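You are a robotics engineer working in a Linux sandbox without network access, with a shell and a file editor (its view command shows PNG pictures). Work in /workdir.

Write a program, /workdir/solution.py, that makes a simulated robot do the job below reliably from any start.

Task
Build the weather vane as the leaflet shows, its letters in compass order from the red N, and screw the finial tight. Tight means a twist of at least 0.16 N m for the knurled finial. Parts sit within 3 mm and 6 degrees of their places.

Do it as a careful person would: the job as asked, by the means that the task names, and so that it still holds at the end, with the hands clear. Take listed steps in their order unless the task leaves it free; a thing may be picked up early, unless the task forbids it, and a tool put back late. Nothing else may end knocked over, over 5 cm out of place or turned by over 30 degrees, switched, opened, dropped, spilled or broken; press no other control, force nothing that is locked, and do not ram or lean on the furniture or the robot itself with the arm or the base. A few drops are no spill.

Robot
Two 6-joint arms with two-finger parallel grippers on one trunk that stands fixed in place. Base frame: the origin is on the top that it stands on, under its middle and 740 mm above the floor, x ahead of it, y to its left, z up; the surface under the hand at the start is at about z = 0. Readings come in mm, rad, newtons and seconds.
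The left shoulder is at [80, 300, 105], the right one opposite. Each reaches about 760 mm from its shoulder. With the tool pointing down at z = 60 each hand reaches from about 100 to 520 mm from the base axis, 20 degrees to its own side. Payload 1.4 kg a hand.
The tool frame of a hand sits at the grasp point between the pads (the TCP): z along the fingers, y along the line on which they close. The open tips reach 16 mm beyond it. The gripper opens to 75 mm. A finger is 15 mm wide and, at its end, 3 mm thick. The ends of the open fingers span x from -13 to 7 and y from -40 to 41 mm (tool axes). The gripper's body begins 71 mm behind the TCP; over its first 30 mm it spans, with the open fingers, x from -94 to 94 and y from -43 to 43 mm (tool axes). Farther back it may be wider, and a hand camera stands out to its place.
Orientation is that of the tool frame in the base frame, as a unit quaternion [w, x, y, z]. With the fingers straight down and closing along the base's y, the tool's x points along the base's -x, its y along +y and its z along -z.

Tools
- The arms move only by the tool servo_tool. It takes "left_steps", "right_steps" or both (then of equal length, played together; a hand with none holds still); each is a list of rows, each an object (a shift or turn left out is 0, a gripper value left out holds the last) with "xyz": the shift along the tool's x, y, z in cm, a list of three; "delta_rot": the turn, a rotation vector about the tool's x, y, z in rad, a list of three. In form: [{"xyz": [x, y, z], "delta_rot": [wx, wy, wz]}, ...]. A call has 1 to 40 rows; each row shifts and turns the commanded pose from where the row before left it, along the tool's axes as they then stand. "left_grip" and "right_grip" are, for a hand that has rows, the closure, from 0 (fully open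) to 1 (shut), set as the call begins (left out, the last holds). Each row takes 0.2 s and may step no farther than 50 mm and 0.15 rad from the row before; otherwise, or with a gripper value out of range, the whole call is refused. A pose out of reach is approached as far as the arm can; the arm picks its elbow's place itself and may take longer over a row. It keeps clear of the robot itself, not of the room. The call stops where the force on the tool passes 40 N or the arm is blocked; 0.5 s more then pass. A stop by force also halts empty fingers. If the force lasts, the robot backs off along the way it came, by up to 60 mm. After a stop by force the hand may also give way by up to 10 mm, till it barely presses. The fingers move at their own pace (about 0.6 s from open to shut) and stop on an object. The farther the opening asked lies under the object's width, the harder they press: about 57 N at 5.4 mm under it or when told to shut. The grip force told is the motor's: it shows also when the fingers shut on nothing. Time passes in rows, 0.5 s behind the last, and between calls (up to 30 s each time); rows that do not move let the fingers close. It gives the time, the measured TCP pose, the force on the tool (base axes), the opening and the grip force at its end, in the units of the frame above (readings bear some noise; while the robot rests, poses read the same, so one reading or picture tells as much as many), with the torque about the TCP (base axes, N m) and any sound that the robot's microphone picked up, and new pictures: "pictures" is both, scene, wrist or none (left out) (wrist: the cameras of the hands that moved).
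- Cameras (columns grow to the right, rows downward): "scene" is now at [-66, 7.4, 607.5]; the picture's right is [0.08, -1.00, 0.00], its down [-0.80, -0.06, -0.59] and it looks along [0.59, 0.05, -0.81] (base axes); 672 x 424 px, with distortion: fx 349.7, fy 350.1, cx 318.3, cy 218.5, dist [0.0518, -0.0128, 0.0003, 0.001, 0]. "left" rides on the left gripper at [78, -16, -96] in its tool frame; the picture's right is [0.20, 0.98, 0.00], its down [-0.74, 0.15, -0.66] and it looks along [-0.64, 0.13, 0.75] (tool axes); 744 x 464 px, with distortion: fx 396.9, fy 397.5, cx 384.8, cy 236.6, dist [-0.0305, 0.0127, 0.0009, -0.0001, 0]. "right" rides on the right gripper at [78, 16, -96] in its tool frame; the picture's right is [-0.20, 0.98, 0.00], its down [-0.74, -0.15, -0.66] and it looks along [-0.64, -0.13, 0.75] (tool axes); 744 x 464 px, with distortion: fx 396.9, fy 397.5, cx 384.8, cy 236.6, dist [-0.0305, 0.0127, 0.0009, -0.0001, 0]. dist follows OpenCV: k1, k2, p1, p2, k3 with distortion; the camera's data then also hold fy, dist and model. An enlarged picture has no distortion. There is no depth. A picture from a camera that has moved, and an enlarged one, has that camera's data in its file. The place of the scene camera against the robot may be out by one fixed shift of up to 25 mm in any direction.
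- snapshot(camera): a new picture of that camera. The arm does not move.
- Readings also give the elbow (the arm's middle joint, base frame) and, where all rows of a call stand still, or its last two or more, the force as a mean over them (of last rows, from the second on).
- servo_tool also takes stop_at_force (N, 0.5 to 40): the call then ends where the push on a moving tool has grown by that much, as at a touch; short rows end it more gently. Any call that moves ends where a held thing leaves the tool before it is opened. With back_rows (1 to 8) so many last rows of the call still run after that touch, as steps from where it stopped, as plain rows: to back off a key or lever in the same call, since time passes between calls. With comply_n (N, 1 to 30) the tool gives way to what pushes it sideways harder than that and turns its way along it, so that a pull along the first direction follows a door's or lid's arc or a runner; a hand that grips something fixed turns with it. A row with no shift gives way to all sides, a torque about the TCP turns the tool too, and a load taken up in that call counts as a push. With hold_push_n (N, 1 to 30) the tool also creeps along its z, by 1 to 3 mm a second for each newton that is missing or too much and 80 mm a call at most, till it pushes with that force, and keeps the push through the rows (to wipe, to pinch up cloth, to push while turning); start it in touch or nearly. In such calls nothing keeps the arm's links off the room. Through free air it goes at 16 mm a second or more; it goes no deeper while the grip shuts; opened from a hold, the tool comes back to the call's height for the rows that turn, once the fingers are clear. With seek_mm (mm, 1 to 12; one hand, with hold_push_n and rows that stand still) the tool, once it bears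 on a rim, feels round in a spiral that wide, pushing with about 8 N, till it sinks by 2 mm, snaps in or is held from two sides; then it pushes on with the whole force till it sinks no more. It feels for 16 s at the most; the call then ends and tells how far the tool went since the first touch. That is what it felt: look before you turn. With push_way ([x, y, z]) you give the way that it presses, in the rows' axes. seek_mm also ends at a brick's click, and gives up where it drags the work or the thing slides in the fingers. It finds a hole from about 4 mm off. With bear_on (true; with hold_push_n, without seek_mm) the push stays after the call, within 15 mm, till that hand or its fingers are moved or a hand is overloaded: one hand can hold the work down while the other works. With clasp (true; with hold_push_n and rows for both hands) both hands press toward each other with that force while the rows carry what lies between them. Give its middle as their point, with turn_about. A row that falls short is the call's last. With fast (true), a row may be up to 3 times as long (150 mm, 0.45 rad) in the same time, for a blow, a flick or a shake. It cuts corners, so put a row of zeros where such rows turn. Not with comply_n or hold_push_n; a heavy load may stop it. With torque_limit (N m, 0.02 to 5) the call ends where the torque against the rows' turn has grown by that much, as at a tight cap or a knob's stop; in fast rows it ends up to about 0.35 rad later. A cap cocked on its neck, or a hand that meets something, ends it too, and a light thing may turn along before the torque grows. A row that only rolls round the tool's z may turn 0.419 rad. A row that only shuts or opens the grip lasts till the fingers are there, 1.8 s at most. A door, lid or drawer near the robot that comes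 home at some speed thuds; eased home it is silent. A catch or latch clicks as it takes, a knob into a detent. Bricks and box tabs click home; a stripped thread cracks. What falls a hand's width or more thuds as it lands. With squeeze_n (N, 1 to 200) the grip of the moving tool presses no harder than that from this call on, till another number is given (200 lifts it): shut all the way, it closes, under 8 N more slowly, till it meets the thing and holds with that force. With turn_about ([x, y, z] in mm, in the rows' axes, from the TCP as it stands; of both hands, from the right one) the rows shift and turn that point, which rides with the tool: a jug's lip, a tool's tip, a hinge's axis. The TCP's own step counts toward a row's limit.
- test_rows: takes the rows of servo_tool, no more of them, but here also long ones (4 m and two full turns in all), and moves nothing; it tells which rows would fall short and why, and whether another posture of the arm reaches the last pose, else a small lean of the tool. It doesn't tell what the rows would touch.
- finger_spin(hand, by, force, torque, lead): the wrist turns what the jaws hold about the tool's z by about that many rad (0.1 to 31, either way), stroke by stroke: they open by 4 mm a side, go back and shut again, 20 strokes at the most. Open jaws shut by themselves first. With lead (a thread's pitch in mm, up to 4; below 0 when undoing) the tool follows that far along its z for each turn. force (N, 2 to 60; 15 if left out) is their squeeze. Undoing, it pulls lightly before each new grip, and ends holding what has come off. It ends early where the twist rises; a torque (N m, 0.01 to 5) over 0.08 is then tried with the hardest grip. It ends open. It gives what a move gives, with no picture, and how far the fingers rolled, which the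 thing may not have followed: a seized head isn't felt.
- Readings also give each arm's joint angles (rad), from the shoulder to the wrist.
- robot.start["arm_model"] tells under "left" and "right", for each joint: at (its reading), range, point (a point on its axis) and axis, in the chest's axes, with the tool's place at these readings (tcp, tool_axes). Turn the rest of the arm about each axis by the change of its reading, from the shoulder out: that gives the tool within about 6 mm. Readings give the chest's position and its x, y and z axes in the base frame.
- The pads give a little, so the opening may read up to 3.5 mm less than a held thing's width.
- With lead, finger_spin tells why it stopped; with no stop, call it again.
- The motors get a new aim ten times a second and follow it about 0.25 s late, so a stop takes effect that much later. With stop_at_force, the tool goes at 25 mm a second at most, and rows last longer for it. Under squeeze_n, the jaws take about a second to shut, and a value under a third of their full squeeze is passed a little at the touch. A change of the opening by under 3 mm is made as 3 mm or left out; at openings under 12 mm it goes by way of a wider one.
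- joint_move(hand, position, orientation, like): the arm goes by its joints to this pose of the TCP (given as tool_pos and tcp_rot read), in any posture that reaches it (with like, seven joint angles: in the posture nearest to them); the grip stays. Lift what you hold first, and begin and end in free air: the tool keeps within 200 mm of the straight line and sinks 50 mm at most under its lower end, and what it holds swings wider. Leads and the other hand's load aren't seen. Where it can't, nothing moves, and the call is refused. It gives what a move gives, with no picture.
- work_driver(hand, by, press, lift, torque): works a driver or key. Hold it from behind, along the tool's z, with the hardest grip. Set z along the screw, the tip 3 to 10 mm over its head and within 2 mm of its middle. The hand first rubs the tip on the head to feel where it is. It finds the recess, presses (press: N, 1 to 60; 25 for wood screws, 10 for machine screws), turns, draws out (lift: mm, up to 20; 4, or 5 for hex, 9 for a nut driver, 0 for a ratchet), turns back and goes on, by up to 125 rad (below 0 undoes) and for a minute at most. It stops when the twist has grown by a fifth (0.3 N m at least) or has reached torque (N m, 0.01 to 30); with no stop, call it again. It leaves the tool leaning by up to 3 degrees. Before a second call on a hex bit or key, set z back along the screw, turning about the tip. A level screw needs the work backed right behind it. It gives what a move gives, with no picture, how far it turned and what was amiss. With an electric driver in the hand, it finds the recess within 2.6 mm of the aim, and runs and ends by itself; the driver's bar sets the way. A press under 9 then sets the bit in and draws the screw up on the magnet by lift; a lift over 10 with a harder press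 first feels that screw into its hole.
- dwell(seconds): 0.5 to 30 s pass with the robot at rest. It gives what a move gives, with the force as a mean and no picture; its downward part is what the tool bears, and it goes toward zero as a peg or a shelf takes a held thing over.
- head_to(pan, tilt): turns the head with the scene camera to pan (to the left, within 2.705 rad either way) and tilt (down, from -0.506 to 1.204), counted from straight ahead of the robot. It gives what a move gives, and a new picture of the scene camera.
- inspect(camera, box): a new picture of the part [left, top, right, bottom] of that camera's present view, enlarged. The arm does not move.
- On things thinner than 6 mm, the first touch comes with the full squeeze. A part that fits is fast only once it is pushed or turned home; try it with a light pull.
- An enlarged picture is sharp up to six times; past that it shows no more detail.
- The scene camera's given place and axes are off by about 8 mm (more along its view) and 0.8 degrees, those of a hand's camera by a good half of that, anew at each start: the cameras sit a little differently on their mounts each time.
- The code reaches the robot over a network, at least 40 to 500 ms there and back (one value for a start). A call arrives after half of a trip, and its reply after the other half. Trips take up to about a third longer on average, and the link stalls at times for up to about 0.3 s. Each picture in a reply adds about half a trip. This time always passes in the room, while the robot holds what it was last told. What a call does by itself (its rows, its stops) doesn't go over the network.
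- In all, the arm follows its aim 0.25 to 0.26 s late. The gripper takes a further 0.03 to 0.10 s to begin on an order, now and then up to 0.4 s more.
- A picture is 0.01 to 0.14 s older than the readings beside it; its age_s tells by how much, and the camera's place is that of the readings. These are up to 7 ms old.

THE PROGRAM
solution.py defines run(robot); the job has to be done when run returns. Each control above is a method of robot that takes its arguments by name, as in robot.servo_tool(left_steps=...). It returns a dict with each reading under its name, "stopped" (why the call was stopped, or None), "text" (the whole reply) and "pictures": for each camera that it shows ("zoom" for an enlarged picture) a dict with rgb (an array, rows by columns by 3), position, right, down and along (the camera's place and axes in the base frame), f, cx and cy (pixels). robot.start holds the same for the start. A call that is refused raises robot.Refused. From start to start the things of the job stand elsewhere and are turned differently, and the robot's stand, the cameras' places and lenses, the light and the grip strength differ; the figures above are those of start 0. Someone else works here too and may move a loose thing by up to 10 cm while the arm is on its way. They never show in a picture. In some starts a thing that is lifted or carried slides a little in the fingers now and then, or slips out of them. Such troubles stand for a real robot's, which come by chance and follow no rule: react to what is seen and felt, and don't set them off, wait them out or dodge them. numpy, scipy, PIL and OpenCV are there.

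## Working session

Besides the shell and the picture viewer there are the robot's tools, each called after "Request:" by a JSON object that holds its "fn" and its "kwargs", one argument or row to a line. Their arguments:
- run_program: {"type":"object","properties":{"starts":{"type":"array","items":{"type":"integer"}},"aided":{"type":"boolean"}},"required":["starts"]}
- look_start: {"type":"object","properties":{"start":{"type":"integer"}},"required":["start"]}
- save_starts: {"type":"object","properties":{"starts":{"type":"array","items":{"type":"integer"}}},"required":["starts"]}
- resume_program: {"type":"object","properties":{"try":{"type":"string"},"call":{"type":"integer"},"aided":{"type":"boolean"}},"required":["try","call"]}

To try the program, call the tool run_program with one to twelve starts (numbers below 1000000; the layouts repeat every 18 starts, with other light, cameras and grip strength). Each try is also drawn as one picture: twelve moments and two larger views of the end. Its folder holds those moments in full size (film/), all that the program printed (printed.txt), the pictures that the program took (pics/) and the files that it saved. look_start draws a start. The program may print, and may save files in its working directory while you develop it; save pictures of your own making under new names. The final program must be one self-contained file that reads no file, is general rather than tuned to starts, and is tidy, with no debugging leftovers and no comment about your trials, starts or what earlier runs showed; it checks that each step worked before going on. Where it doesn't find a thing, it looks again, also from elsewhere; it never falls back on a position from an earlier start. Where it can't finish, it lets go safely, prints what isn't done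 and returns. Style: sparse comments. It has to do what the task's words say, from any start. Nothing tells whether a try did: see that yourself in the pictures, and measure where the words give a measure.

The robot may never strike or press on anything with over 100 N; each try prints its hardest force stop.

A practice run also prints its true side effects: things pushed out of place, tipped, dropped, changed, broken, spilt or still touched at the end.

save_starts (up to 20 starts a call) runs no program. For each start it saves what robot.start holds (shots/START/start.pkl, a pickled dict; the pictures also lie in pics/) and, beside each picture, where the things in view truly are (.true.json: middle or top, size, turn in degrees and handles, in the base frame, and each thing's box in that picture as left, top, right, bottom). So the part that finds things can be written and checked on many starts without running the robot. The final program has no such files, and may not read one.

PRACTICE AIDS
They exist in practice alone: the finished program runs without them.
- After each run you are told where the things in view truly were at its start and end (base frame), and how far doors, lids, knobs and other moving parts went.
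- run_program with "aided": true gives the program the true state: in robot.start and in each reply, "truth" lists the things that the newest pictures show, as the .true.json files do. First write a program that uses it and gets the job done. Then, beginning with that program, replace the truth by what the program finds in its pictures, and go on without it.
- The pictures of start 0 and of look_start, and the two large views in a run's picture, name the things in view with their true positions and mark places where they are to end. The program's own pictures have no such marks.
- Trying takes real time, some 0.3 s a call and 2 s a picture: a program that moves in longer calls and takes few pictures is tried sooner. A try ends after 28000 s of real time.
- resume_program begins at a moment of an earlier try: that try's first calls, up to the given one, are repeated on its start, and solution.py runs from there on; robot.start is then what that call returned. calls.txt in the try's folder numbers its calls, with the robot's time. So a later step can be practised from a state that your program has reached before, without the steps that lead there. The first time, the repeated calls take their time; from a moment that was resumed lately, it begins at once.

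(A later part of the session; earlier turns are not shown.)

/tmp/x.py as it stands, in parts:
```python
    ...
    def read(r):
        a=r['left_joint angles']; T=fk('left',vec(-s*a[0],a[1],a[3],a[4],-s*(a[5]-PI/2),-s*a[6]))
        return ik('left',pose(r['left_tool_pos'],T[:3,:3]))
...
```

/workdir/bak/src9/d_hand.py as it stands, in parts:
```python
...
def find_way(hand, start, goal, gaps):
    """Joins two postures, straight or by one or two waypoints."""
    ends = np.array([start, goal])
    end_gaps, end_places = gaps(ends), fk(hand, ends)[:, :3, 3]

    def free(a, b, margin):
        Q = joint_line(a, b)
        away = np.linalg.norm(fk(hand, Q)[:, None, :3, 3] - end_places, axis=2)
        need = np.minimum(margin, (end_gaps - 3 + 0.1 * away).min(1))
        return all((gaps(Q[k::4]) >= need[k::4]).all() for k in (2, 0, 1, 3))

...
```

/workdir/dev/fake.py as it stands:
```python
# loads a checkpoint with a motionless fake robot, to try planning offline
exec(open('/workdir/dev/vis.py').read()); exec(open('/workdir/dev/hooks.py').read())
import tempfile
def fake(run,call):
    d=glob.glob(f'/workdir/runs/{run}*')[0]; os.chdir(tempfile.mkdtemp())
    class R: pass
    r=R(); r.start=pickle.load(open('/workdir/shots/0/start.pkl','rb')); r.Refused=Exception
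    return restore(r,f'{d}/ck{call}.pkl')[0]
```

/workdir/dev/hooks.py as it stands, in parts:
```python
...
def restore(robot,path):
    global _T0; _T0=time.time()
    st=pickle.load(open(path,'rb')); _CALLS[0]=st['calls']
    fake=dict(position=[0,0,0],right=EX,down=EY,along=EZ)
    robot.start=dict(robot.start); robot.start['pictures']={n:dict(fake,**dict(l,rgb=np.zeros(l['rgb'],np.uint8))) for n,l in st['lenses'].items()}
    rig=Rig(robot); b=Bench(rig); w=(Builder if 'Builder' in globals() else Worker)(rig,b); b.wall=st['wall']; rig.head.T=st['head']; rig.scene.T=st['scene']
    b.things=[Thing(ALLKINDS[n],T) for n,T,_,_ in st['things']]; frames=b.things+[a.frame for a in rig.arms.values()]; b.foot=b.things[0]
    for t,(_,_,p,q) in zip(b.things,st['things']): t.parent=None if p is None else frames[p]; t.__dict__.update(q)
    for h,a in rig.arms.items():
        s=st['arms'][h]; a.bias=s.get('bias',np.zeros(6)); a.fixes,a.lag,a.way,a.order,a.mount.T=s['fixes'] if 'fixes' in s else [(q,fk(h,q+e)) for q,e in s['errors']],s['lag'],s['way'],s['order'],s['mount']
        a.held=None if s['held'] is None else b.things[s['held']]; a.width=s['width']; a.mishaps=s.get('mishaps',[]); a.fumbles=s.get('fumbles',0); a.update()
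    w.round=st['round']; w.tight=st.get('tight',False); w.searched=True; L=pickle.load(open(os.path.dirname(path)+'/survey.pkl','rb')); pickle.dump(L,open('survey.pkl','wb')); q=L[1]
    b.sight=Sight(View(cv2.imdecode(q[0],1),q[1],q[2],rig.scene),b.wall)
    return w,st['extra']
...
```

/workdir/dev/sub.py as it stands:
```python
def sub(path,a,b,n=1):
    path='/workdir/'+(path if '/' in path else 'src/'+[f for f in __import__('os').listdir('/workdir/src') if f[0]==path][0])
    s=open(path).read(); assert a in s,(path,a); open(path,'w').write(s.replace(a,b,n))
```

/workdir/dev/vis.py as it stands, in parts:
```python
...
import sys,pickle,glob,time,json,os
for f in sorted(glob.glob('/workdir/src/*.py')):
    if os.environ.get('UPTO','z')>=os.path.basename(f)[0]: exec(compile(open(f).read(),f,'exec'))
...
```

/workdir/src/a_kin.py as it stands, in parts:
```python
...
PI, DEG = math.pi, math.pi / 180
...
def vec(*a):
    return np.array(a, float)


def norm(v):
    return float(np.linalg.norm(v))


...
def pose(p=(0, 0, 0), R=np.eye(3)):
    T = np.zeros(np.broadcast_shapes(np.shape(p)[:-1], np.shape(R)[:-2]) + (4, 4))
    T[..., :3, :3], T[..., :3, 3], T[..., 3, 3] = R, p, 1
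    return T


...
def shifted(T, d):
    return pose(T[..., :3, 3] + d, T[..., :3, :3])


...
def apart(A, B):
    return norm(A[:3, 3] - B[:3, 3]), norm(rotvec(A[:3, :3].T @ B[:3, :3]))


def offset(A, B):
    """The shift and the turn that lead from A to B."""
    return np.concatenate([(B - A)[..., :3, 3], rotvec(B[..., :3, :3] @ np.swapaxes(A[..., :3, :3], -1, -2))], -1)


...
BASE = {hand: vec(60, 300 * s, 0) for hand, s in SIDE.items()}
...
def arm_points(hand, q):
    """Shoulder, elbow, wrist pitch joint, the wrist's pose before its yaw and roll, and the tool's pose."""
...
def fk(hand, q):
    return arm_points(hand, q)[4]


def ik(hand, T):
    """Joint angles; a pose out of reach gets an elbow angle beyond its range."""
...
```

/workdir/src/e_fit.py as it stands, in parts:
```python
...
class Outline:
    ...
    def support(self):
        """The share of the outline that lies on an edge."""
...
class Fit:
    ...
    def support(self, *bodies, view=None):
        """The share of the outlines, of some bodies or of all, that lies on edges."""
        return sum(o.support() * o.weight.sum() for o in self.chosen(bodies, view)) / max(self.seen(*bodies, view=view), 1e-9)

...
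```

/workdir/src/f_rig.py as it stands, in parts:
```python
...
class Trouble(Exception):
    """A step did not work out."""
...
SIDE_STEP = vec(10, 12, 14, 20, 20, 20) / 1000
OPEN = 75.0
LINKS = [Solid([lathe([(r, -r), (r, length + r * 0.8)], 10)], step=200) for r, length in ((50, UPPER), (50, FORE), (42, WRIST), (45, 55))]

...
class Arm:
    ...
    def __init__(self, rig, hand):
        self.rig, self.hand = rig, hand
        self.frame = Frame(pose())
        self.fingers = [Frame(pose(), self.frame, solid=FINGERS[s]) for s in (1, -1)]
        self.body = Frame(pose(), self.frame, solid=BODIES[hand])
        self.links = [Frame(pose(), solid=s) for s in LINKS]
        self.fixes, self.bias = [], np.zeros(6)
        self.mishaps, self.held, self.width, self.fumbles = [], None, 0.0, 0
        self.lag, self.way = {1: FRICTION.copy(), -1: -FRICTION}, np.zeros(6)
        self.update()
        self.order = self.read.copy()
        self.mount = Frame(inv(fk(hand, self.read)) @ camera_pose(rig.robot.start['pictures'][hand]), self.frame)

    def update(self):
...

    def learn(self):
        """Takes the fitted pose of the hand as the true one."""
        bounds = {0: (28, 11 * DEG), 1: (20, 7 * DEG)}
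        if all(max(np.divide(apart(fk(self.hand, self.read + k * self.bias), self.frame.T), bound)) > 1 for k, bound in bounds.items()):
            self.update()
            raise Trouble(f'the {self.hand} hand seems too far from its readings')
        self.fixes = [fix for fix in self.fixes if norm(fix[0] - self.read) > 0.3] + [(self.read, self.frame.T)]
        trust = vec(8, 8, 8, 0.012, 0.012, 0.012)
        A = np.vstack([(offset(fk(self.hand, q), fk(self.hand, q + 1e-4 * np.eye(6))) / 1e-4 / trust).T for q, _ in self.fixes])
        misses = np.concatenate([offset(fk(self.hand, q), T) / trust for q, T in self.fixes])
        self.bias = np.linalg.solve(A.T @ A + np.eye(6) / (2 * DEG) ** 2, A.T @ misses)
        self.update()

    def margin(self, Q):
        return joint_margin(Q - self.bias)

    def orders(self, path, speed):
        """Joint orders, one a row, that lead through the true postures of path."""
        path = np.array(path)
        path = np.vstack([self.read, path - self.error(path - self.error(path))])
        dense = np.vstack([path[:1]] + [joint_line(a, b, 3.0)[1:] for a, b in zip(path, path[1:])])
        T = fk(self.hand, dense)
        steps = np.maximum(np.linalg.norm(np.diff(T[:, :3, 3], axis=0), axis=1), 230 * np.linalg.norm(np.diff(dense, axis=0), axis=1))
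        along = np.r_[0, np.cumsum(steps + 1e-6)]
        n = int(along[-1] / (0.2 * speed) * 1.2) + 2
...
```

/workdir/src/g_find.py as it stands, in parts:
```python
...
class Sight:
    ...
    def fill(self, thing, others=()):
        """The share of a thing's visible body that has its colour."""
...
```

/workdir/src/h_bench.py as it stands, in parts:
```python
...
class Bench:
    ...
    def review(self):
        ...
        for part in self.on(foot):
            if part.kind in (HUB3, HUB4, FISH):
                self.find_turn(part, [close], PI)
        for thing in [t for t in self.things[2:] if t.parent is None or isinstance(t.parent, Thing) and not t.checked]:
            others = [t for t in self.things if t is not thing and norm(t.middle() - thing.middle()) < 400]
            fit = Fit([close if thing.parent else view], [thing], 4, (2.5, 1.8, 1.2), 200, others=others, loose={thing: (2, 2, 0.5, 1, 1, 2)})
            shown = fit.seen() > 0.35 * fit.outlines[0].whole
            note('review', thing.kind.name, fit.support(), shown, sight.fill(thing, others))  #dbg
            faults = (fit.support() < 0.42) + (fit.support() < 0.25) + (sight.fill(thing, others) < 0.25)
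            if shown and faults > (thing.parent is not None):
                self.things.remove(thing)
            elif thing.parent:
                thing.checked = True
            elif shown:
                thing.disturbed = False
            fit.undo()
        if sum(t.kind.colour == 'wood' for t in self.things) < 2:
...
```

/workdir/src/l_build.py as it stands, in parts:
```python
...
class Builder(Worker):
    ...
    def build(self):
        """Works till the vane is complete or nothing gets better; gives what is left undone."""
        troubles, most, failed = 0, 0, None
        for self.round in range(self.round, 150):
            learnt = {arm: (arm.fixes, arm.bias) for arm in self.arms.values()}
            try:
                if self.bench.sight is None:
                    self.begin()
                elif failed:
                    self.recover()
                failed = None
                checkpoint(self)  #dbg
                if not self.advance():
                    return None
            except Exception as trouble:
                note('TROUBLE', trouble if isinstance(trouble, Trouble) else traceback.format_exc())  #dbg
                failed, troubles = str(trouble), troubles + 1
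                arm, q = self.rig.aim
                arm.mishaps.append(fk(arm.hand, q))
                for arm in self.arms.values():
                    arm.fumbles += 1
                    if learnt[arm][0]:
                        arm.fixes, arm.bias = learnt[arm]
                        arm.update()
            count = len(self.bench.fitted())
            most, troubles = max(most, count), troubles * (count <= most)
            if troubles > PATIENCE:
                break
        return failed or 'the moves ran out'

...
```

```bash
cd /workdir; grep -n "bias\|\.error(\|\.margin(\|joint_margin" src/*.py dev/hooks.py dev/fake.py | cut -c1-190; cat dev/sub.py
```

```text
src/a_kin.py:171:def joint_margin(q):
src/d_hand.py:156:            if best[0] < 22 and arm.margin(Q[-1]) > 0.06 and gap.min() > gap[0] - 2 and gap[-1] > best[0]:
src/d_hand.py:182:        via = via[arm.margin(via) > 0.09]
src/f_rig.py:40:        self.fixes, self.bias = [], np.zeros(6)
src/f_rig.py:53:        self.q = self.read + self.error(self.read)
src/f_rig.py:63:        """True minus read joint angles: a bias, and what it left over at the nearest postures where the truth was seen."""
src/f_rig.py:68:        rest = w @ offset(fk(self.hand, at + self.bias), true) / (w.sum(-1, keepdims=True) + 1)
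src/f_rig.py:69:        T = fk(self.hand, q + self.bias)
src/f_rig.py:75:        if all(max(np.divide(apart(fk(self.hand, self.read + k * self.bias), self.frame.T), bound)) > 1 for k, bound in bounds.items()):
src/f_rig.py:82:        self.bias = np.linalg.solve(A.T @ A + np.eye(6) / (2 * DEG) ** 2, A.T @ misses)
src/f_rig.py:86:        return joint_margin(Q - self.bias)
src/f_rig.py:91:        path = np.vstack([self.read, path - self.error(path - self.error(path))])
src/i_plan.py:63:    margin = arm.margin(Q).min(0)
src/j_look.py:44:        if alone < -2 or arm.margin(goal) < 0.01:
src/j_look.py:58:        k = np.argmax(np.minimum(room, 16) - np.arange(4) - 50 * (arm.margin(Q) < 0.05))
src/j_look.py:60:        if room[0] < -2 or arm.margin(Q[0]) < 0.01:
src/j_look.py:125:            likely = any(max(np.divide(apart(T, arm.frame.T), bounds)) < 1 for T in (start, fk(arm.hand, arm.read + arm.bias)))
src/j_look.py:160:        Q = np.vstack([arm.q, Q[arm.margin(Q) > 0.17]])
src/k_work.py:61:            if self.bench.obstacles(arm, [part]).of_arm(arm.hand, Q, opening).min() < -2 or arm.margin(Q).min() < 0.02:
src/k_work.py:262:        worth = [obstacles.of_arm(arm.hand, Q, arm.opening).clip(None, 6).mean() - 0.5 * k - 50 * (arm.margin(Q).min() < 0)
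src/l_build.py:216:            learnt = {arm: (arm.fixes, arm.bias) for arm in self.arms.values()}
src/l_build.py:234:                        arm.fixes, arm.bias = learnt[arm]
dev/hooks.py:40:        arms={h:dict(mishaps=a.mishaps,fumbles=a.fumbles,fixes=a.fixes,bias=a.bias,lag=a.lag,way=a.way,order=a.order,mount=a.mount.T,held=b.things.index(a.held) if a.held els
dev/hooks.py:52:        s=st['arms'][h]; a.bias=s.get('bias',np.zeros(6)); a.fixes,a.lag,a.way,a.order,a.mount.T=s['fixes'] if 'fixes' in s else [(q,fk(h,q+e)) for q,e in s['errors']],s['lag
dev/hooks.py:90:        if not hasattr(r,'fixes'): r.fixes=[(q,fk(r.hand,q+e)) for q,e in r.errors]; r.bias=np.zeros(6)
def sub(path,a,b,n=1):
    path='/workdir/'+(path if '/' in path else 'src/'+[f for f in __import__('os').listdir('/workdir/src') if f[0]==path][0])
    s=open(path).read(); assert a in s,(path,a); open(path,'w').write(s.replace(a,b,n))
```

```bash
cd /workdir; cat src/i_plan.py
```

```text
# ---------------------------------------------------------------- choosing grasps

PLAY, LEAD_PLAY, BRUSH, BACK, LIFT, HOVER, FIRST_STROKE = 5.5, 7.5, -1.2, 36.0, 40.0, 25.0, 75 * DEG
SHOVE, TABLE = 35.0, Frame(pose())


class Grasps:
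    """Tool poses on a part, from families (pinched point, closing axes, width, depth in the fingers, step, cost)."""

    def __init__(self, kind, families, symmetries=(np.eye(4),)):
        poses, widths, costs = [], [], []
        P = kind.solid.P[::len(kind.solid.P) // 350 + 1]
        for point, axes, width, depth, step, cost in families:
            frames = np.array([np.c_[np.cross(y, z), y, z] for y in axes for z in [unit(np.cross(y, EX + 1e-6 * EZ))]])
            R = (frames[:, None, None] @ ry(np.arange(0, 360, step) * DEG)[:, None] @ rz(vec(0, PI))).reshape(-1, 3, 3)
            T = pose(point - R @ vec(-2, 0, depth), R)
            local = apply(inv(T), P)
            gaps = [hand_gaps(local, width + 2.4)[0] + 2] + [g for back in (0, 12, 25) for g in hand_gaps(local + (0, 0, back), width + 2 * PLAY)]
            T = T[np.min(gaps, (0, 2)) > 2]
            poses.append(T)
            widths += [width] * len(T)
            costs += [cost] * len(T)
        self.T, self.width, self.cost, self.symmetries = np.concatenate(poses), np.array(widths), np.array(costs), np.array(symmetries)


def turns(n):
    return pose(R=rz(np.arange(n) * 2 * PI / n))


GRASPS = {}


def grasps_of(kind):
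    if kind not in GRASPS:
        round_rod = [rx(a) @ EY for a in np.arange(0, 180, 10) * DEG]
        if kind in (LONG_SLEEVE, BRASS_SLEEVE):
            h = kind.solid.points[:, 2].max()
            grasps = Grasps(kind, [((0, 0, h - 6), [EY], 18, 9, 3, 0), ((0, 0, h - 16), [EY], 18, 9, 6, 1)],
                            [*turns(24), *(turns(24) @ pose((0, 0, h), rx(PI)))])
        elif kind in (HUB3, HUB4):
            families = [((23, 0, 14), [EY], 14.6, 10, 3, 0)] + [((0, 0, 14), [EY], 57.2, 10, 5, 1)] * (kind is HUB4)
            grasps = Grasps(kind, families, turns(round(2 * PI / kind.period)))
        elif kind is FINIAL:
            grasps = Grasps(kind, [((0, 0, 11.5), [EY], 28, 9, 5, 0)], turns(24))
        elif kind is FISH:
            grasps = Grasps(kind, [((0, 0, 15), [EY], 20, 9, 5, 0)] + [((x, 0, 13), round_rod, 6, 10, 15, x / 10) for x in (26, 45, 64)])
        else:
            places = (16, 21.5, 27) if kind is CUP else (20, 30, 39)
            families = [((x, 0, 7), round_rod, 6, depth, 15, cost) for x in places for depth, cost in ((10.5, 0), (12.8, 1.5))]
            families += [((0, 0, 9), [EY], 12.5, 11, 10, 0), ((0, 0, -11), [EX, EY], 8, 12.5, 15, 5)]
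            families += [((56.8, 0.5, 7), [ry(a * DEG) @ EZ for a in (-40, -20, 0, 20, 40)], 41.6, 12.5, 10, 7)] * (kind is CUP)
            grasps = Grasps(kind, families)
            grasps.cost = grasps.cost + 3 * abs(grasps.T[:, 2, 1]) * (kind is not CUP)
        GRASPS[kind] = grasps
    return GRASPS[kind]


def reach_cost(arm, poses, least=0.05):
    """For each candidate (last axis of a stack of poses), what it costs to come near the joints' limits."""
    Q = ik(arm.hand, np.asarray(poses))
    margin = arm.margin(Q).min(0)
    return np.where(margin > least, 60 * np.maximum(0, 0.35 - margin) ** 2 + 10 * (margin < 0.09) + arm.shyness(np.asarray(poses)).max(0), np.inf)


def room_cost(arm, poses, opening, obstacles):
    """For each candidate, what it costs to come near other things."""
    gap = np.full(len(opening), FAR)
    for T in poses:
        live = gap > BRUSH
        gap[live] = np.minimum(gap[live], obstacles.of_arm(arm.hand, ik(arm.hand, T[live]), opening[live]))
    return np.where(gap > BRUSH, 12 * np.exp(-gap / 3.5) + 2 * np.exp(-gap / 15) + 10 * (gap < 0.5), np.inf)


def sight_cost(arm, poses, opening, mouths, eye):
    """For each site and grasp, what it costs that the hand hides the site from an eye."""
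    P = mouths[:, None] + unit(eye - mouths)[:, None] * np.arange(12, 230, 18)[:, None]
    local = (P[:, None] - poses[..., None, :3, 3]) @ poses[..., :3, :3]
    return 2.0 * np.clip(1 - np.min(hand_gaps(local, opening[:, None], SIDE[arm.hand]), (0, 3)) / 10, 0, 1)


def cheapest(bound, rest):
    """Index and cost of the best candidate, given a cheap share of the cost and a function for the rest."""
    order, best = np.argsort(bound, axis=None), (None, np.inf)
    for k in range(0, np.isfinite(bound).sum(), 60):
        chunk = order[k:k + 60]
        if bound.flat[chunk[0]] + 0.2 + k / 250 >= best[1]:
            break
        cost = bound.flat[chunk] + rest(*np.unravel_index(chunk, bound.shape))
        if cost.min() < best[1]:
            best = np.unravel_index(chunk[cost.argmin()], bound.shape), cost.min()
    return best


class Site:
    """Where a part goes: its seat on a host, how far above that it begins to engage, and how it gets there."""

    def __init__(self, host, seat, entry, way):
        self.host, self.seat, self.entry, self.way = host, seat, entry, way

    def goal(self, height=0.0):
        return self.host.world() @ shifted(self.seat, height * EZ)

    def mouth(self):
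        return self.goal(self.entry * (self.way != 'peg'))[:3, 3]


class Plan:
    def __init__(self, cost=np.inf, **details):
        self.cost, self.turn, self.shove = cost, 0.0, None
        self.__dict__.update(details)


def cheaper(plans):
    return min(plans, key=lambda plan: plan.cost, default=Plan())


def pick_options(bench, part, without=(), extra=()):
    """For each arm, the grasps that can take a part from where it is, with their costs and best symmetries."""
    grasps, options = grasps_of(part.kind), []
    tool = (part.world() @ grasps.symmetries)[:, None] @ grasps.T
    for arm in bench.rig.arms.values():
        cost = np.where(tool[..., 2, 2] < 0.2, grasps.cost, np.inf)
        live = np.isfinite(cost)
        cost[live] += reach_cost(arm, [tool[live], backed(tool[live], BACK), shifted(tool[live], LIFT * EZ)])
        live = np.isfinite(cost)
        poses = [tool[live], backed(tool[live], BACK / 2), backed(tool[live], BACK), shifted(tool[live], LIFT * EZ)]
        opening = np.broadcast_to(grasps.width, cost.shape)[live] + 2 * PLAY
        obstacles, lens = bench.obstacles(arm, [part, *without], True, extra), arm.mount.T[:3, 3]
        cost[live] += room_cost(arm, poses, opening, obstacles)
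        live = np.isfinite(cost)
        cost[live] += 7 * (obstacles.of_load(beads(lens, 0.2 * lens + 20 * EZ, 6), backed(tool[live], BACK / 2)) < -6)
        live = np.isfinite(cost.min(0))
        if live.any():
            options.append((arm, grasps.T[live], grasps.width[live], cost.min(0)[live], grasps.symmetries[cost.argmin(0)[live]]))
    return options


def pick_cost(options):
    return min([costs.min() for _, _, _, costs, _ in options], default=np.inf)


def release_heights(arm, tool, opening, site, obstacles):
    """How far above its seat each grasp has to let go of a part that slides down the mast, and what the way costs."""
    heights, costs = np.full(len(tool), np.inf), np.full(len(tool), np.inf)
    live = np.ones(len(tool), bool)
    worst = np.zeros(len(tool))
    for height in [site.entry + HOVER, *np.linspace(site.entry - 12, 0, int(site.entry / 14) + 1)]:
        T = shifted(tool[live], height * EZ)
        poses = [T, backed(T, BACK)] if height < site.entry else [T]
        worst[live] = np.maximum(worst[live], room_cost(arm, poses, opening[live], obstacles) + reach_cost(arm, poses))
        cost = worst + 0.04 * height + 0.0008 * height ** 2 + (np.inf if height > site.entry else 0)
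        heights, costs = np.where(cost < costs, height, heights), np.minimum(cost, costs)
        live &= np.isfinite(worst)
    return heights, costs


def plan_transfer(bench, part, options, sites, without=()):
    """The best of some ways to hold a part, at the best of some sites."""
    site, goals, plans = sites[0], np.array([s.goal() for s in sites]), []
    for arm, grasps, widths, costs, symmetries in options:
        obstacles = bench.obstacles(arm, [part, *without], alone=True)
        tool = goals[:, None] @ grasps
        poses = [shifted(tool, (site.entry + HOVER) * EZ)]
        if site.way == 'screw':
            poses += [(goals @ pose(site.entry * EZ, rz(-a)))[:, None] @ grasps for a in np.linspace(0, FIRST_STROKE, 4)]
        elif site.way != 'slide':
            poses += [tool, backed(tool, BACK / 2), backed(tool, BACK)]
        bound = costs + reach_cost(arm, poses)
        if site.way != 'lay':
            bound += sight_cost(arm, shifted(tool, site.entry * EZ), widths, np.array([s.mouth() for s in sites]), bench.rig.scene.world()[:3, 3])
        heights = np.zeros(bound.shape)

        def rest(s, g):
            if site.way != 'slide':
                return room_cost(arm, [T[s, g] for T in poses], widths[g] + 2 * PLAY, obstacles)
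            heights[s, g], cost = release_heights(arm, tool[s, g], widths[g] + 2 * PLAY, site, obstacles)
            return cost

        best, cost = cheapest(bound, rest)
        if best:
            s, g = best
            plans.append(Plan(cost, arm=arm, part=part, symmetry=symmetries[g], grasp=grasps[g], width=widths[g], site=sites[s], height=heights[s, g]))
    return cheaper(plans)


def plan_with_turn(bench, part, options, sites):
    """Transfers into a socket for which its hub has first to be turned."""
    hub, turns_tried = sites[0].host, np.arange(-12, 12) * PI / 12
    start, plans = hub.T, []
    for turn in turns_tried:
        hub.T = start @ pose(R=rz(turn))
        plans.append(plan_transfer(bench, part, options, sites))
    hub.T = start
    costs = np.array([plan.cost for plan in plans])
    for plan, turn, *near in zip(plans, turns_tried, np.roll(costs, 1), np.roll(costs, -1)):
        plan.cost, plan.turn = np.mean(np.minimum(near + [plan.cost], plan.cost + 12)) + 2 + 1.2 * abs(turn), turn
    return plans


def plan_sweep(bench, hub, turn):
    """A loose hold on something that stands out from a hub, with which a hand can lead it round by turn."""
    riders, plans = bench.on(hub), []
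    swings = hub.world() @ pose(R=rz(np.linspace(0, turn, int(abs(turn) / 0.3) + 2))) @ inv(hub.world())
    for arm in bench.rig.arms.values():
        fixed = bench.obstacles(arm, riders + [hub], alone=True)
        for part in riders + [hub]:
            grasps, moving = grasps_of(part.kind), bench.obstacles(arm, [part], alone=True)
            G = (grasps.symmetries[:, None] @ grasps.T).reshape(-1, 4, 4)
            widths = np.tile(grasps.width, len(grasps.symmetries))
            tool = part.world() @ G
            lever = np.linalg.norm((tool[:, :3, 3] - hub.world()[:3, 3])[:, :2], axis=1)
            first = [tool, backed(tool, BACK / 2), backed(tool, BACK)]
            later = [S @ tool for S in swings[1:]] + [swings[-1] @ first[-1]]
            bound = np.where((abs(tool[:, 2, 1]) < 0.5) & (tool[:, 2, 2] < 0) & (widths < 15), 120 / (lever + 1) + 4 * abs(tool[:, 2, 1]), np.inf)
            live = np.isfinite(bound)
            bound[live] += reach_cost(arm, [T[live] for T in first + later])
            best, cost = cheapest(bound, lambda g: room_cost(arm, [T[g] for T in first], widths[g] + 2 * LEAD_PLAY, moving)
                                  + room_cost(arm, [T[g] for T in later], widths[g] + 2 * LEAD_PLAY, fixed))
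            if best:
                plans.append(Plan(cost, arm=arm, part=part, symmetry=np.eye(4), grasp=G[best], width=widths[best], turn=turn))
    return cheaper(plans)


def plan_put_down(bench, part, options, onward, seed, tilt=0.0):
    """The best way to lay a part on a free spot of the table, counting what the function onward says the next step costs."""
    rng, kind, plans = np.random.default_rng(seed), part.kind, []
    spots = rng.uniform((170, -380, 0), (480, 380, 0), (400, 3))
    poses = np.array([resting(kind, rz(a) @ rx(tilt) @ rz(b) @ kind.rests[rng.integers(len(kind.rests))], spot)
                      for spot, (a, b) in zip(spots, rng.uniform(0, 2 * PI, (400, 2)))])
    room = bench.obstacles(bench.rig.arms['left'], [part]).of_load(kind.balls, poses)
    poses = poses[(room > 28) & (np.linalg.norm(spots - bench.foot.T[:3, 3], axis=1) > 120 + kind.solid.radius / 2)]
    state = part.T, part.parent
    for T in poses[:90] if options else []:
        plan = plan_transfer(bench, part, options, [Site(TABLE, T, 10.0, 'lay')])
        if plan.cost < cheaper(plans).cost:
            part.T, part.parent = T, None
            plan.cost += onward()
            part.T, part.parent = state
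            plans += [plan] * int(np.isfinite(plan.cost))
        if len(plans) > 7:
            break
    return cheaper(plans)


def slid(part, contact, shift):
    """The likely pose of a part on the table after a point of it has been pushed by a shift."""
    P = part.balls()[:, :2]
    x, y = contact[:2] - P.mean(0)
    return shifted(turning(rz((x * shift[1] - y * shift[0]) / (P.var(0).sum() + x * x + y * y + 50)), contact) @ part.T, shift)


def plan_push(bench, part, ball, way):
    """The best pose of the nearly shut fingers from which to push a ball of a part along a way."""
    tips, plans = np.vstack([finger.points + s * PLAY * EY for s, finger in FINGERS.items()]), []
    for arm in bench.rig.arms.values():
        *angles, run_up = grid(heading(ball[:3] - BASE[arm.hand]) + vec(-0.5, 0, 0.5), vec(0, 20, 35, 45, 55) * DEG, np.arange(8) * PI / 4, (12, 20))
        R = tool_rot(*angles)
        tool = pose(ball[:3] - way * (ball[3] + run_up[:, None]) - 16 * R[..., 2], R)
        tool[:, 2, 3] += max(2.5, ball[2] - 2) - apply(tool, tips)[..., 2].min(1)
        first = [tool, backed(tool, BACK / 2), backed(tool, BACK)]
        later = [shifted(tool, way * (run_up[:, None] + SHOVE - 8) * t) for t in (0.33, 0.67, 1)]
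        before, after, opening = bench.obstacles(arm, alone=True), bench.obstacles(arm, [part], alone=True), np.full(len(R), 2 * PLAY)
        best, cost = cheapest(reach_cost(arm, first + later + [backed(later[-1], BACK)]), lambda g: (
            room_cost(arm, [T[g] for T in first], opening[g], before) + room_cost(arm, [T[g] for T in later], opening[g], after)) / 2)
        if best:
            plans.append(Plan(cost, arm=arm, part=part, symmetry=np.eye(4), grasp=inv(part.T) @ tool[best], width=0.0,
                              shove=way * (run_up[best] + SHOVE - 8), rest=slid(part, ball[:3], way * SHOVE)))
    return cheaper(plans)


def plan_shove(bench, part, onward):
    """A push that slides a part out of an awkward place, counting what the function onward says the next step costs."""
    start, balls, pushes, plans = part.T, part.balls(), [], []
    low = balls[balls[:, 2] - balls[:, 3] < 13]
    ends = {(low[:, :2] @ way[:2] - low[:, 3]).argmin() for way in ring(1, 0, 8)} if len(low) else []
    others = bench.obstacles(bench.rig.arms['left'], [part])
    for ball, way in itertools.product([low[k] for k in ends], unit(ring(1, 0, 12))):
        T = slid(part, ball[:3], way * SHOVE)
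        room, before = others.of_load(part.kind.balls, np.array([T, start]))
        if room > min(before, 5) - 1 and way @ unit(part.middle() - ball[:3]) > -0.35:
            remote = min(abs(norm(apply(T, part.solid.centre) - base) - 350) for base in BASE.values())
            pushes.append((remote / 4 - room / 5, ball, way, T))
    for rank, ball, way, T in sorted(pushes, key=lambda push: push[0]):
        plan = plan_push(bench, part, ball, way)
        if plan.cost < np.inf and len(plans) < 14:
            part.T = T
            plan.cost += min(onward(), 70 + rank)
            part.T = start
            plans.append(plan)
    return cheaper(plans)


def plan_strokes(bench, finial):
    """The arm, grasp and range of angles that turn the finial farthest at a time, clear of the fish however it swings."""
    grasps, step, plans = grasps_of(FINIAL), 6 * DEG, []
    tool = (bench.foot.world() @ pose((0, 0, SEATS[-1] + 2)) @ turns(60))[:, None] @ grasps.T
    for arm in bench.rig.arms.values():
        obstacles = bench.obstacles(arm, [finial], alone=True, extra=bench.swept([FISH, CUP]))
        cost = np.where(tool[..., 2, 2] < 0, reach_cost(arm, [tool, shifted(tool, 10 * EZ)]), np.inf)
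        live = cost < 2.5
        cost[live] += room_cost(arm, [tool[live]], np.full(live.sum(), 28 + 2 * PLAY), obstacles) / 2
        cost[~live] = np.inf
        for count in range(6, 31):
            worst = np.max([np.roll(cost, -k, 0) for k in range(count + 1)], 0)
            k, g = np.unravel_index(worst.argmin(), worst.shape)
            plans.append(Plan(worst[k, g] + 12 / (count * step), arm=arm, part=finial, symmetry=np.eye(4), grasp=grasps.T[g],
                              width=grasps.width[g], height=0.0, start=(k + count) * step, turn=count * step))
    return cheaper(plans)
```

```bash
cd /workdir; grep -n "fk(\|ik(\|arm_points(\|arm_balls(\|of_arm(\|BASE\[" src/[a-h]*.py dev/hooks.py dev/fake.py | cut -c1-170; sed -n 60,195p src/d_hand.py
```

```text
src/a_kin.py:134:def arm_points(hand, q):
src/a_kin.py:138:    s = BASE[hand] + A @ vec(SHOULDER_R, 0, SHOULDER_Z)
src/a_kin.py:147:def fk(hand, q):
src/a_kin.py:148:    return arm_points(hand, q)[4]
src/a_kin.py:151:def ik(hand, T):
src/a_kin.py:154:    c = T[..., :3, 3] - R @ TCP_IN_WRIST - BASE[hand]
src/d_hand.py:57:def arm_balls(hand, Q):
src/d_hand.py:59:    s, e, w, H, T = arm_points(hand, Q)
src/d_hand.py:82:    def of_arm(self, hand, Q, opening, load=None):
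src/d_hand.py:86:            return np.concatenate([self.of_arm(hand, Q[k:k + 150], openings[k:k + 150], load) for k in range(0, len(Q), 150)])
src/d_hand.py:89:        T, opening = fk(hand, Q), np.broadcast_to(opening, len(Q))[:, None]
src/d_hand.py:90:        centres, radii = arm_balls(hand, Q)
src/d_hand.py:120:    shoulder, elbow, _, _, T = arm_points(hand, Q)
src/d_hand.py:149:        return obstacles.of_arm(hand, Q, opening, load)
src/d_hand.py:152:        T, best = fk(hand, q), (gaps(q[None])[0] + 3, q)
src/d_hand.py:154:            Q = joint_line(q, ik(hand, shifted(backed(T, back), up * EZ)))
src/d_hand.py:167:    end_gaps, end_places = gaps(ends), fk(hand, ends)[:, :3, 3]
src/d_hand.py:171:        away = np.linalg.norm(fk(hand, Q)[:, None, :3, 3] - end_places, axis=2)
src/f_rig.py:45:        self.mount = Frame(inv(fk(hand, self.read)) @ camera_pose(rig.robot.start['pictures'][hand]), self.frame)
src/f_rig.py:50:        T = fk(hand, vec(-s * a[0], a[1], a[3], a[4], -s * (a[5] - PI / 2), -s * a[6]))
src/f_rig.py:51:        self.read = ik(hand, pose(reply[hand + '_tool_pos'], T[:3, :3]))
src/f_rig.py:54:        shoulder, elbow, wrist, H, self.frame.T = arm_points(hand, self.q)
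src/f_rig.py:68:        rest = w @ offset(fk(self.hand, at + self.bias), true) / (w.sum(-1, keepdims=True) + 1)
src/f_rig.py:69:        T = fk(self.hand, q + self.bias)
src/f_rig.py:70:        return ik(self.hand, pose(T[..., :3, 3] + rest[..., :3], Rot.from_rotvec(rest[..., 3:]).as_matrix() @ T[..., :3, :3])) - q
src/f_rig.py:75:        if all(max(np.divide(apart(fk(self.hand, self.read + k * self.bias), self.frame.T), bound)) > 1 for k, bound in bounds.items()):
src/f_rig.py:80:        A = np.vstack([(offset(fk(self.hand, q), fk(self.hand, q + 1e-4 * np.eye(6))) / 1e-4 / trust).T for q, _ in self.fixes])
src/f_rig.py:81:        misses = np.concatenate([offset(fk(self.hand, q), T) / trust for q, T in self.fixes])
src/f_rig.py:93:        T = fk(self.hand, dense)
src/f_rig.py:115:                T = fk(self.hand, Q)
src/f_rig.py:147:        note('move', self.hand, (self.read - Q[-1]) * 1000, (self.order - self.read) * 1000, self.way, fk(self.hand, self.read)[:3, 3] - fk(self.hand, Q[
src/f_rig.py:160:        return ik(self.hand, np.concatenate(steps))
src/f_rig.py:164:        path = ik(self.hand, between(shifted(T, -way_in), T, 4))
src/f_rig.py:171:        self.send(self.order + np.linspace(0, 1, 4)[1:, None] * (ik(self.hand, T) - self.q))
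src/f_rig.py:175:        change = ik(self.hand, T) - self.q
src/f_rig.py:183:        T = fk(self.hand, order)
src/f_rig.py:211:        centres, radii = arm_balls(self.hand, self.q[None] if Q is None else Q)
src/g_find.py:324:    plates = [Frame(pose(BASE[hand]), sigma=(30, 30, 0.1, 0.1, 0.1, 2), solid=BASE_PLATE) for hand in SIDE]
src/h_bench.py:6:BASES = np.vstack([POLE[:2]] + [beads(BASE[hand] + (0, s * y, 0), BASE[hand] + (0, s * y, z), r)
src/h_bench.py:26:        big = [POLE, beads(BASE[other.hand], BASE[other.hand] + 130 * EZ, 25)] + [other.balls()] * (not alone)
dev/hooks.py:52:        s=st['arms'][h]; a.bias=s.get('bias',np.zeros(6)); a.fixes,a.lag,a.way,a.order,a.mount.T=s['fixes'] if 'fixes' in s else [(q,fk(h,q+e)) for q,e in
dev/hooks.py:90:        if not hasattr(r,'fixes'): r.fixes=[(q,fk(r.hand,q+e)) for q,e in r.errors]; r.bias=np.zeros(6)
    t = np.linspace(0, 1, 5)[1:, None]
    wrist = apply(H, [(0, 0, 0), (-55, 0, 0), (0, 0, -40)])
    palm = apply(T, [(-44, 0, -125), (-20, 0, -65), (-70, 0, -70), (0, 0, -5), (85, -17 * SIDE[hand], -104), (35, 0, -112)])
    centres = np.concatenate([s[:, None] + (e - s)[:, None] * t, e[:, None] + (w - e)[:, None] * t, wrist, palm], 1)
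    return centres, vec(52, 52, 52, 60, 58, 52, 48, 48, 40, 52, 42, 45, 66, 62, 45, 24, 30)


class Obstacles:
    """Small balls on the table, big balls for the rest of the robot, and the wall."""

    def __init__(self, small, big, wall):
        self.small, self.big, self.wall = small, big, wall
        self.tree = cKDTree(small[:, :3])

    def nearest(self, P):
        d, i = self.tree.query(P, 3, distance_upper_bound=100)
        return (d - np.append(self.small[:, 3], 0)[i]).min(-1)

    def of_load(self, balls, poses):
        """Gap between a part at each pose and the other things."""
        return np.minimum(FAR, (self.nearest(apply(poses, balls[:, :3])) - balls[:, 3]).min(1))

    def of_arm(self, hand, Q, opening, load=None):
        """Gap around the arm at each posture; load holds the balls of a carried part, in tool axes."""
        if len(Q) > 150:
            openings = np.broadcast_to(opening, len(Q))
            return np.concatenate([self.of_arm(hand, Q[k:k + 150], openings[k:k + 150], load) for k in range(0, len(Q), 150)])
        if not len(Q):
            return np.zeros(0)
        T, opening = fk(hand, Q), np.broadcast_to(opening, len(Q))[:, None]
        centres, radii = arm_balls(hand, Q)
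        links = centres[:, :11]
        gaps = [self.nearest(links) - radii[:11] - 5, links[..., 2] - radii[:11], self.wall - centres[..., 0] - radii,
                ball_gaps(centres, radii, self.big), body_gaps(hand, Q, opening),
                apply(T, BODIES[hand].points)[..., 2] - 3]
        for s, finger in FINGERS.items():
            gaps.append(apply(T, finger.points)[..., 2] + s * opening / 2 * T[:, 2, 1:2] + 1 + np.minimum(finger.points[:, 2], 0) / 25)
        middle = apply(T, [(0, 0, -75)])[:, 0]
        near = self.small[((self.small[:, :3] > middle.min(0) - 160) & (self.small[:, :3] < middle.max(0) + 160)).all(1)]
        if len(near):
            fingers, body = hand_gaps(apply(inv(T), near[:, :3]), opening, SIDE[hand])
            gaps.append(np.minimum(fingers, body - 2.5) - near[:, 3])
        if load is not None:
            P = apply(T, load[:, :3])
            gaps += [self.nearest(P) - load[:, 3], P[..., 2] - load[:, 3], self.wall - P[..., 0],
                     ball_gaps(P, load[:, 3], np.vstack([self.big, COLUMNS]))]
        return np.minimum(FAR, np.min([g.min(1) for g in gaps], 0))


def ball_gaps(centres, radii, balls):
    return (np.linalg.norm(centres[:, :, None] - balls[:, :3], axis=3) - balls[:, 3]).min(2) - radii


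def from_line(P, a, b):
    P, d = P - a[..., None, :], (b - a)[..., None, :]
    return np.linalg.norm(P - d * np.clip((P * d).sum(-1) / (d * d).sum(-1), 0, 1)[..., None], axis=-1)


def body_gaps(hand, Q, opening):
    """How much nearer the robot would let a hand come to its own upper arm and to the bases."""
    shoulder, elbow, _, _, T = arm_points(hand, Q)
    gaps = np.full((len(Q), 1), FAR)
    near = np.min([np.linalg.norm(T[:, :2, 3] - base[:2], axis=1) for base in BASE.values()], 0) < 300
    if near.any():
        lens = BODIES[hand].pieces[3].points
        finger = vec((7, 3, 16), (-5, 3, 16), (7, 7, -10), (-27, 7, -10), (7, 18, -37), (-51, 18, -37), (-93, 27, -51))
        body = np.stack(grid((-98, -46, 6), (-50, 0, 50), (-62, -89)), 1)
        P = [apply(T[near], finger * (1, s, 1)) + s * (opening[near] / 2 * T[near, :3, 1])[:, None] for s in (1, -1)]
        P = np.concatenate(P + [apply(T[near], np.vstack([body, lens]))], 1)
        limit = np.r_[np.full(P.shape[1] - len(lens), 52), np.full(len(lens), 44)]
        lines = [from_line(P, shoulder[near], elbow[near]) - limit]
        for base in BASE.values():
            lines += [from_line(P, base, base + 100 * EZ) - limit - 16, from_line(P, base - 85 * EY, base + 85 * EY) - 52]
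        gaps[near, 0] = np.min(lines, (0, 2))
    return gaps


JOINT_LEVER = vec(500, 500, 400, 260, 220, 130)


def joint_line(a, b, step=14.0):
    return np.linspace(a, b, int(norm((b - a) * JOINT_LEVER) / step) + 2)


def find_path(arm, goal, obstacles, opening, load=None):
    """Postures that take an arm to goal and keep well clear, leaving and entering narrow places straight; None if there are none."""
    hand, start = arm.hand, arm.q

    def gaps(Q):
        return obstacles.of_arm(hand, Q, opening, load)

    def way_out(q):
        T, best = fk(hand, q), (gaps(q[None])[0] + 3, q)
        for back, up in ((45, 0), (30, 30), (0, 45), (80, 0), (55, 55), (0, 90)):
            Q = joint_line(q, ik(hand, shifted(backed(T, back), up * EZ)))
            gap = gaps(Q)
            if best[0] < 22 and arm.margin(Q[-1]) > 0.06 and gap.min() > gap[0] - 2 and gap[-1] > best[0]:
                best = gap[-1], Q[-1]
        return best[1]

    path = find_way(arm, way_out(start), way_out(goal), gaps) if norm(goal - start) > 0.25 else None
    return [start, *path, goal] if path else find_way(arm, start, goal, gaps)


def find_way(arm, start, goal, gaps):
    """Joins two postures, straight or by one or two waypoints."""
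    hand, ends = arm.hand, np.array([start, goal])
    end_gaps, end_places = gaps(ends), fk(hand, ends)[:, :3, 3]

    def free(a, b, margin):
        Q = joint_line(a, b)
        away = np.linalg.norm(fk(hand, Q)[:, None, :3, 3] - end_places, axis=2)
        need = np.minimum(margin, (end_gaps - 3 + 0.1 * away).min(1))
        return all((gaps(Q[k::4]) >= need[k::4]).all() for k in (2, 0, 1, 3))

    rng = np.random.default_rng(0)
    for margin in (24, 14):
        if free(start, goal, margin):
            return [start, goal]
        t = rng.uniform(0, 1, (500, 1))
        via = start + t * (goal - start) + rng.normal(0, 1, (500, 6)) * rng.uniform(0.05, 0.6, (500, 1))
        via -= rng.uniform(0, 0.6, (500, 1)) * vec(0, 1, 0.3, -0.6, 0, 0)
        via = via[arm.margin(via) > 0.09]
        via = via[gaps(via) >= margin]
        via = via[np.argsort(sum(np.linalg.norm((via - q) * JOINT_LEVER, axis=1) for q in ends))]
        outward, inward = [], []
        for q in np.vstack([via[:40], via[40::4]]):
            first, last = free(start, q, margin), free(q, goal, margin)
            if first and last:
                return [start, q, goal]
            for a, b in ([(q, b) for b in inward[:5]] if first else [(a, q) for a in outward[:5]] if last else []):
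                if free(a, b, margin):
                    return [start, a, b, goal]
            outward += [q] * first
            inward += [q] * last
    return None
```

```bash
cd /workdir; cat > /tmp/ed.py <<'E'
import re,glob
exec(open('/workdir/dev/sub.py').read())
for f in glob.glob('/workdir/src/*.py'):
    s=open(f).read()
    s=re.sub(r'\b(fk|ik|arm_points|arm_balls|of_arm|body_gaps)\((self|arm|worker|idle|other)\.hand,',r'\1(\2,',s)
    open(f,'w').write(s)
sub('a','def arm_points(hand, q)','def arm_points(arm, q)'); sub('a','s = BASE[hand] + A','s = arm.base + A')
sub('a','def fk(hand, q):\n    return arm_points(hand, q)','def fk(arm, q):\n    return arm_points(arm, q)')
sub('a','def ik(hand, T)','def ik(arm, T)'); sub('a','TCP_IN_WRIST - BASE[hand]','TCP_IN_WRIST - arm.base')
s=open('/workdir/src/d_hand.py').read(); i=s.index('def arm_balls'); head,t=s[:i],s[i:]
t=re.sub(r'\b(fk|ik|arm_points|arm_balls|of_arm|body_gaps)\((self, )?hand,',r'\1(\2arm,',t)
t=t.replace('[hand]','[arm.hand]').replace('hand, start = arm.hand, arm.q','start = arm.q').replace('hand, ends = arm.hand, np.array([start, goal])','ends = np.array([start, goal])')
open('/workdir/src/d_hand.py','w').write(head+t)
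s=open('/workdir/src/f_rig.py').read()
s=re.sub(r'\b(fk|ik|arm_points)\(hand,',r'\1(self,',s); open('/workdir/src/f_rig.py','w').write(s)
sub('f',"self.fixes, self.bias = [], np.zeros(6)\n","self.fixes, self.bias, self.base = [], np.zeros(6), BASE[hand]\n")
sub('f',"self.order = self.read.copy()\n","self.home = self.order = self.read\n")
sub('f',"pose(reply[hand + '_tool_pos'], T[:3, :3])","pose(self.base - BASE[hand] + reply[hand + '_tool_pos'], T[:3, :3])")
s=open('/workdir/src/f_rig.py').read(); a=s.index('    def learn(self)'); b=s.index('    def margin(self')
s=s[:a]+'''    def learn(self):
        """Takes the fitted pose of the hand as the true one."""
        guesses = (self.as_read(self.read), (28, 11 * DEG)), (fk(self, self.read + self.bias), (20, 7 * DEG))
        if all(max(np.divide(apart(T, self.frame.T), bounds)) > 1 for T, bounds in guesses):
            self.update()
            raise Trouble(f'the {self.hand} hand seems too far from its readings')
        self.calibrate([fix for fix in self.fixes if norm(fix[0] - self.read) > 0.3] + [(self.read, self.frame.T)])

    def calibrate(self, fixes):
        """Fits the joints' bias and the base's place to readings with their true poses; at the home posture the two nearly cancel."""
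        def slopes(q):
            return offset(fk(self, q), fk(self, q + 1e-4 * np.eye(6))).T / 1e-4

        shift = np.c_[-slopes(self.home)[:3], np.eye(3)]
        A = np.vstack([(np.c_[slopes(q), np.zeros((6, 3))] + np.vstack([shift, 0 * shift])) / FIX_SPREAD[:, None] for q, _ in fixes])
        misses = np.concatenate([offset(self.as_read(q), T) / FIX_SPREAD for q, T in fixes])
        found = np.linalg.solve(A.T @ A + np.diag(BIAS_SPREAD ** -2), A.T @ misses)
        self.fixes, self.bias, self.base = fixes, found[:6], BASE[self.hand] + shift @ found
        self.update()

    def as_read(self, q):
        return shifted(fk(self, q), BASE[self.hand] - self.base)

'''+s[b:]
open('/workdir/src/f_rig.py','w').write(s)
sub('f',"OPEN = 75.0\n","FIX_SPREAD, BIAS_SPREAD = vec(3, 3, 3, 0.012, 0.012, 0.012), np.r_[vec(0.7, 0.9, 0.9, 2.6, 1.6, 2.2) * DEG, 3, 3, 3]\nOPEN = 75.0\n")
sub('f',"        T = fk(self, order)\n        x, y, z, w","        T = self.as_read(order)\n        x, y, z, w")
sub('l',"learnt = {arm: (arm.fixes, arm.bias) for arm in self.arms.values()}","learnt = {arm: arm.fixes for arm in self.arms.values()}")
sub('l',"""                    if learnt[arm][0]:
                        arm.fixes, arm.bias = learnt[arm]
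                        arm.update()
""","""                    if learnt[arm]:
                        arm.calibrate(learnt[arm])
""")
sub('dev/hooks.py',"a.fumbles=s.get('fumbles',0); a.update()","a.fumbles=s.get('fumbles',0); a.home=vec(0,0.44,1.333,1.381,0,0); a.calibrate(a.fixes)")
sub('dev/hooks.py',"        if not hasattr(r,'fixes'): r.fixes=[(q,fk(r.hand,q+e)) for q,e in r.errors]; r.bias=np.zeros(6)\n","        if not hasattr(r,'base'): r.base=BASE[r.hand]; r.home=vec(0,0.44,1.333,1.381,0,0)\n")
# 1
sub('h',"faults = (fit.support() < 0.42) + (fit.support() < 0.25) + (sight.fill(thing, others) < 0.25)","faults = sum([fit.support() < 0.42, fit.support() < 0.25, sight.fill(thing, others) < 0.25])")
E
python3 /tmp/ed.py; grep -n "(hand,\|\.hand, " src/*.py | cut -c1-170; grep -n "self.order *[-+]=\|self.read *[-+]=\|self.order\[\|self.read\[" src/*.py; grep -n ") + (.*[<>].*) + (\|) + (.*[<>]" src/*.py | cut -c1-200; cat dev/fake.py
```

```text
src/f_rig.py:49:        reply, hand, s = self.rig.reply, self.hand, SIDE[self.hand]
src/f_rig.py:158:        note('move', self.hand, (self.read - Q[-1]) * 1000, (self.order - self.read) * 1000, self.way, fk(self, self.read)[:3, 3] - fk(self, Q[-1])[:3, 3
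src/f_rig.py:160:            note('RESYNC', self.hand, (self.order - self.read) * 1000, self.read)  #dbg
src/f_rig.py:197:            self.rig.call('joint_move', hand=self.hand, position=T[:3, 3].tolist(), orientation=[w, x, y, z],
src/j_look.py:78:            view = self.rig.look(arm.hand, apply(arm.frame.T, tips), 10)
src/j_look.py:82:        note('mount', arm.hand, fit.support(), arm.mount.T[:3, 3])  #dbg
src/j_look.py:110:        view = self.rig.enlarge(arm.hand, vec(0, 0), self.rig.size(arm.hand))
src/j_look.py:130:        note('locate', arm.hand, best[0], len(near), len(best[2]), vec(*apart(start, best[1])) / (1, DEG))  #dbg
src/j_look.py:237:        view = self.rig.look(arm.hand, apply(fish.T, [(x, 0, z) for x in (-70, -20) for z in (-5, 31)]), 6)
src/k_work.py:157:        note('post', arm.hand, len(live), cost[live].min() if len(live) else '')  #dbg
src/k_work.py:405:        note('STROKES', plan.arm.hand, plan.cost, plan.turn / DEG, plan.start / DEG)  #dbg
src/l_build.py:163:        note('PLAN', plan.part.kind.name, plan.arm.hand, *((plan.site.way, plan.cost, plan.width, plan.height, plan.turn / DEG) if plan.shove is None e
# loads a checkpoint with a motionless fake robot, to try planning offline
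exec(open('/workdir/dev/vis.py').read()); exec(open('/workdir/dev/hooks.py').read())
import tempfile
def fake(run,call):
    d=glob.glob(f'/workdir/runs/{run}*')[0]; os.chdir(tempfile.mkdtemp())
    class R: pass
    r=R(); r.start=pickle.load(open('/workdir/shots/0/start.pkl','rb')); r.Refused=Exception
    return restore(r,f'{d}/ck{call}.pkl')[0]
```

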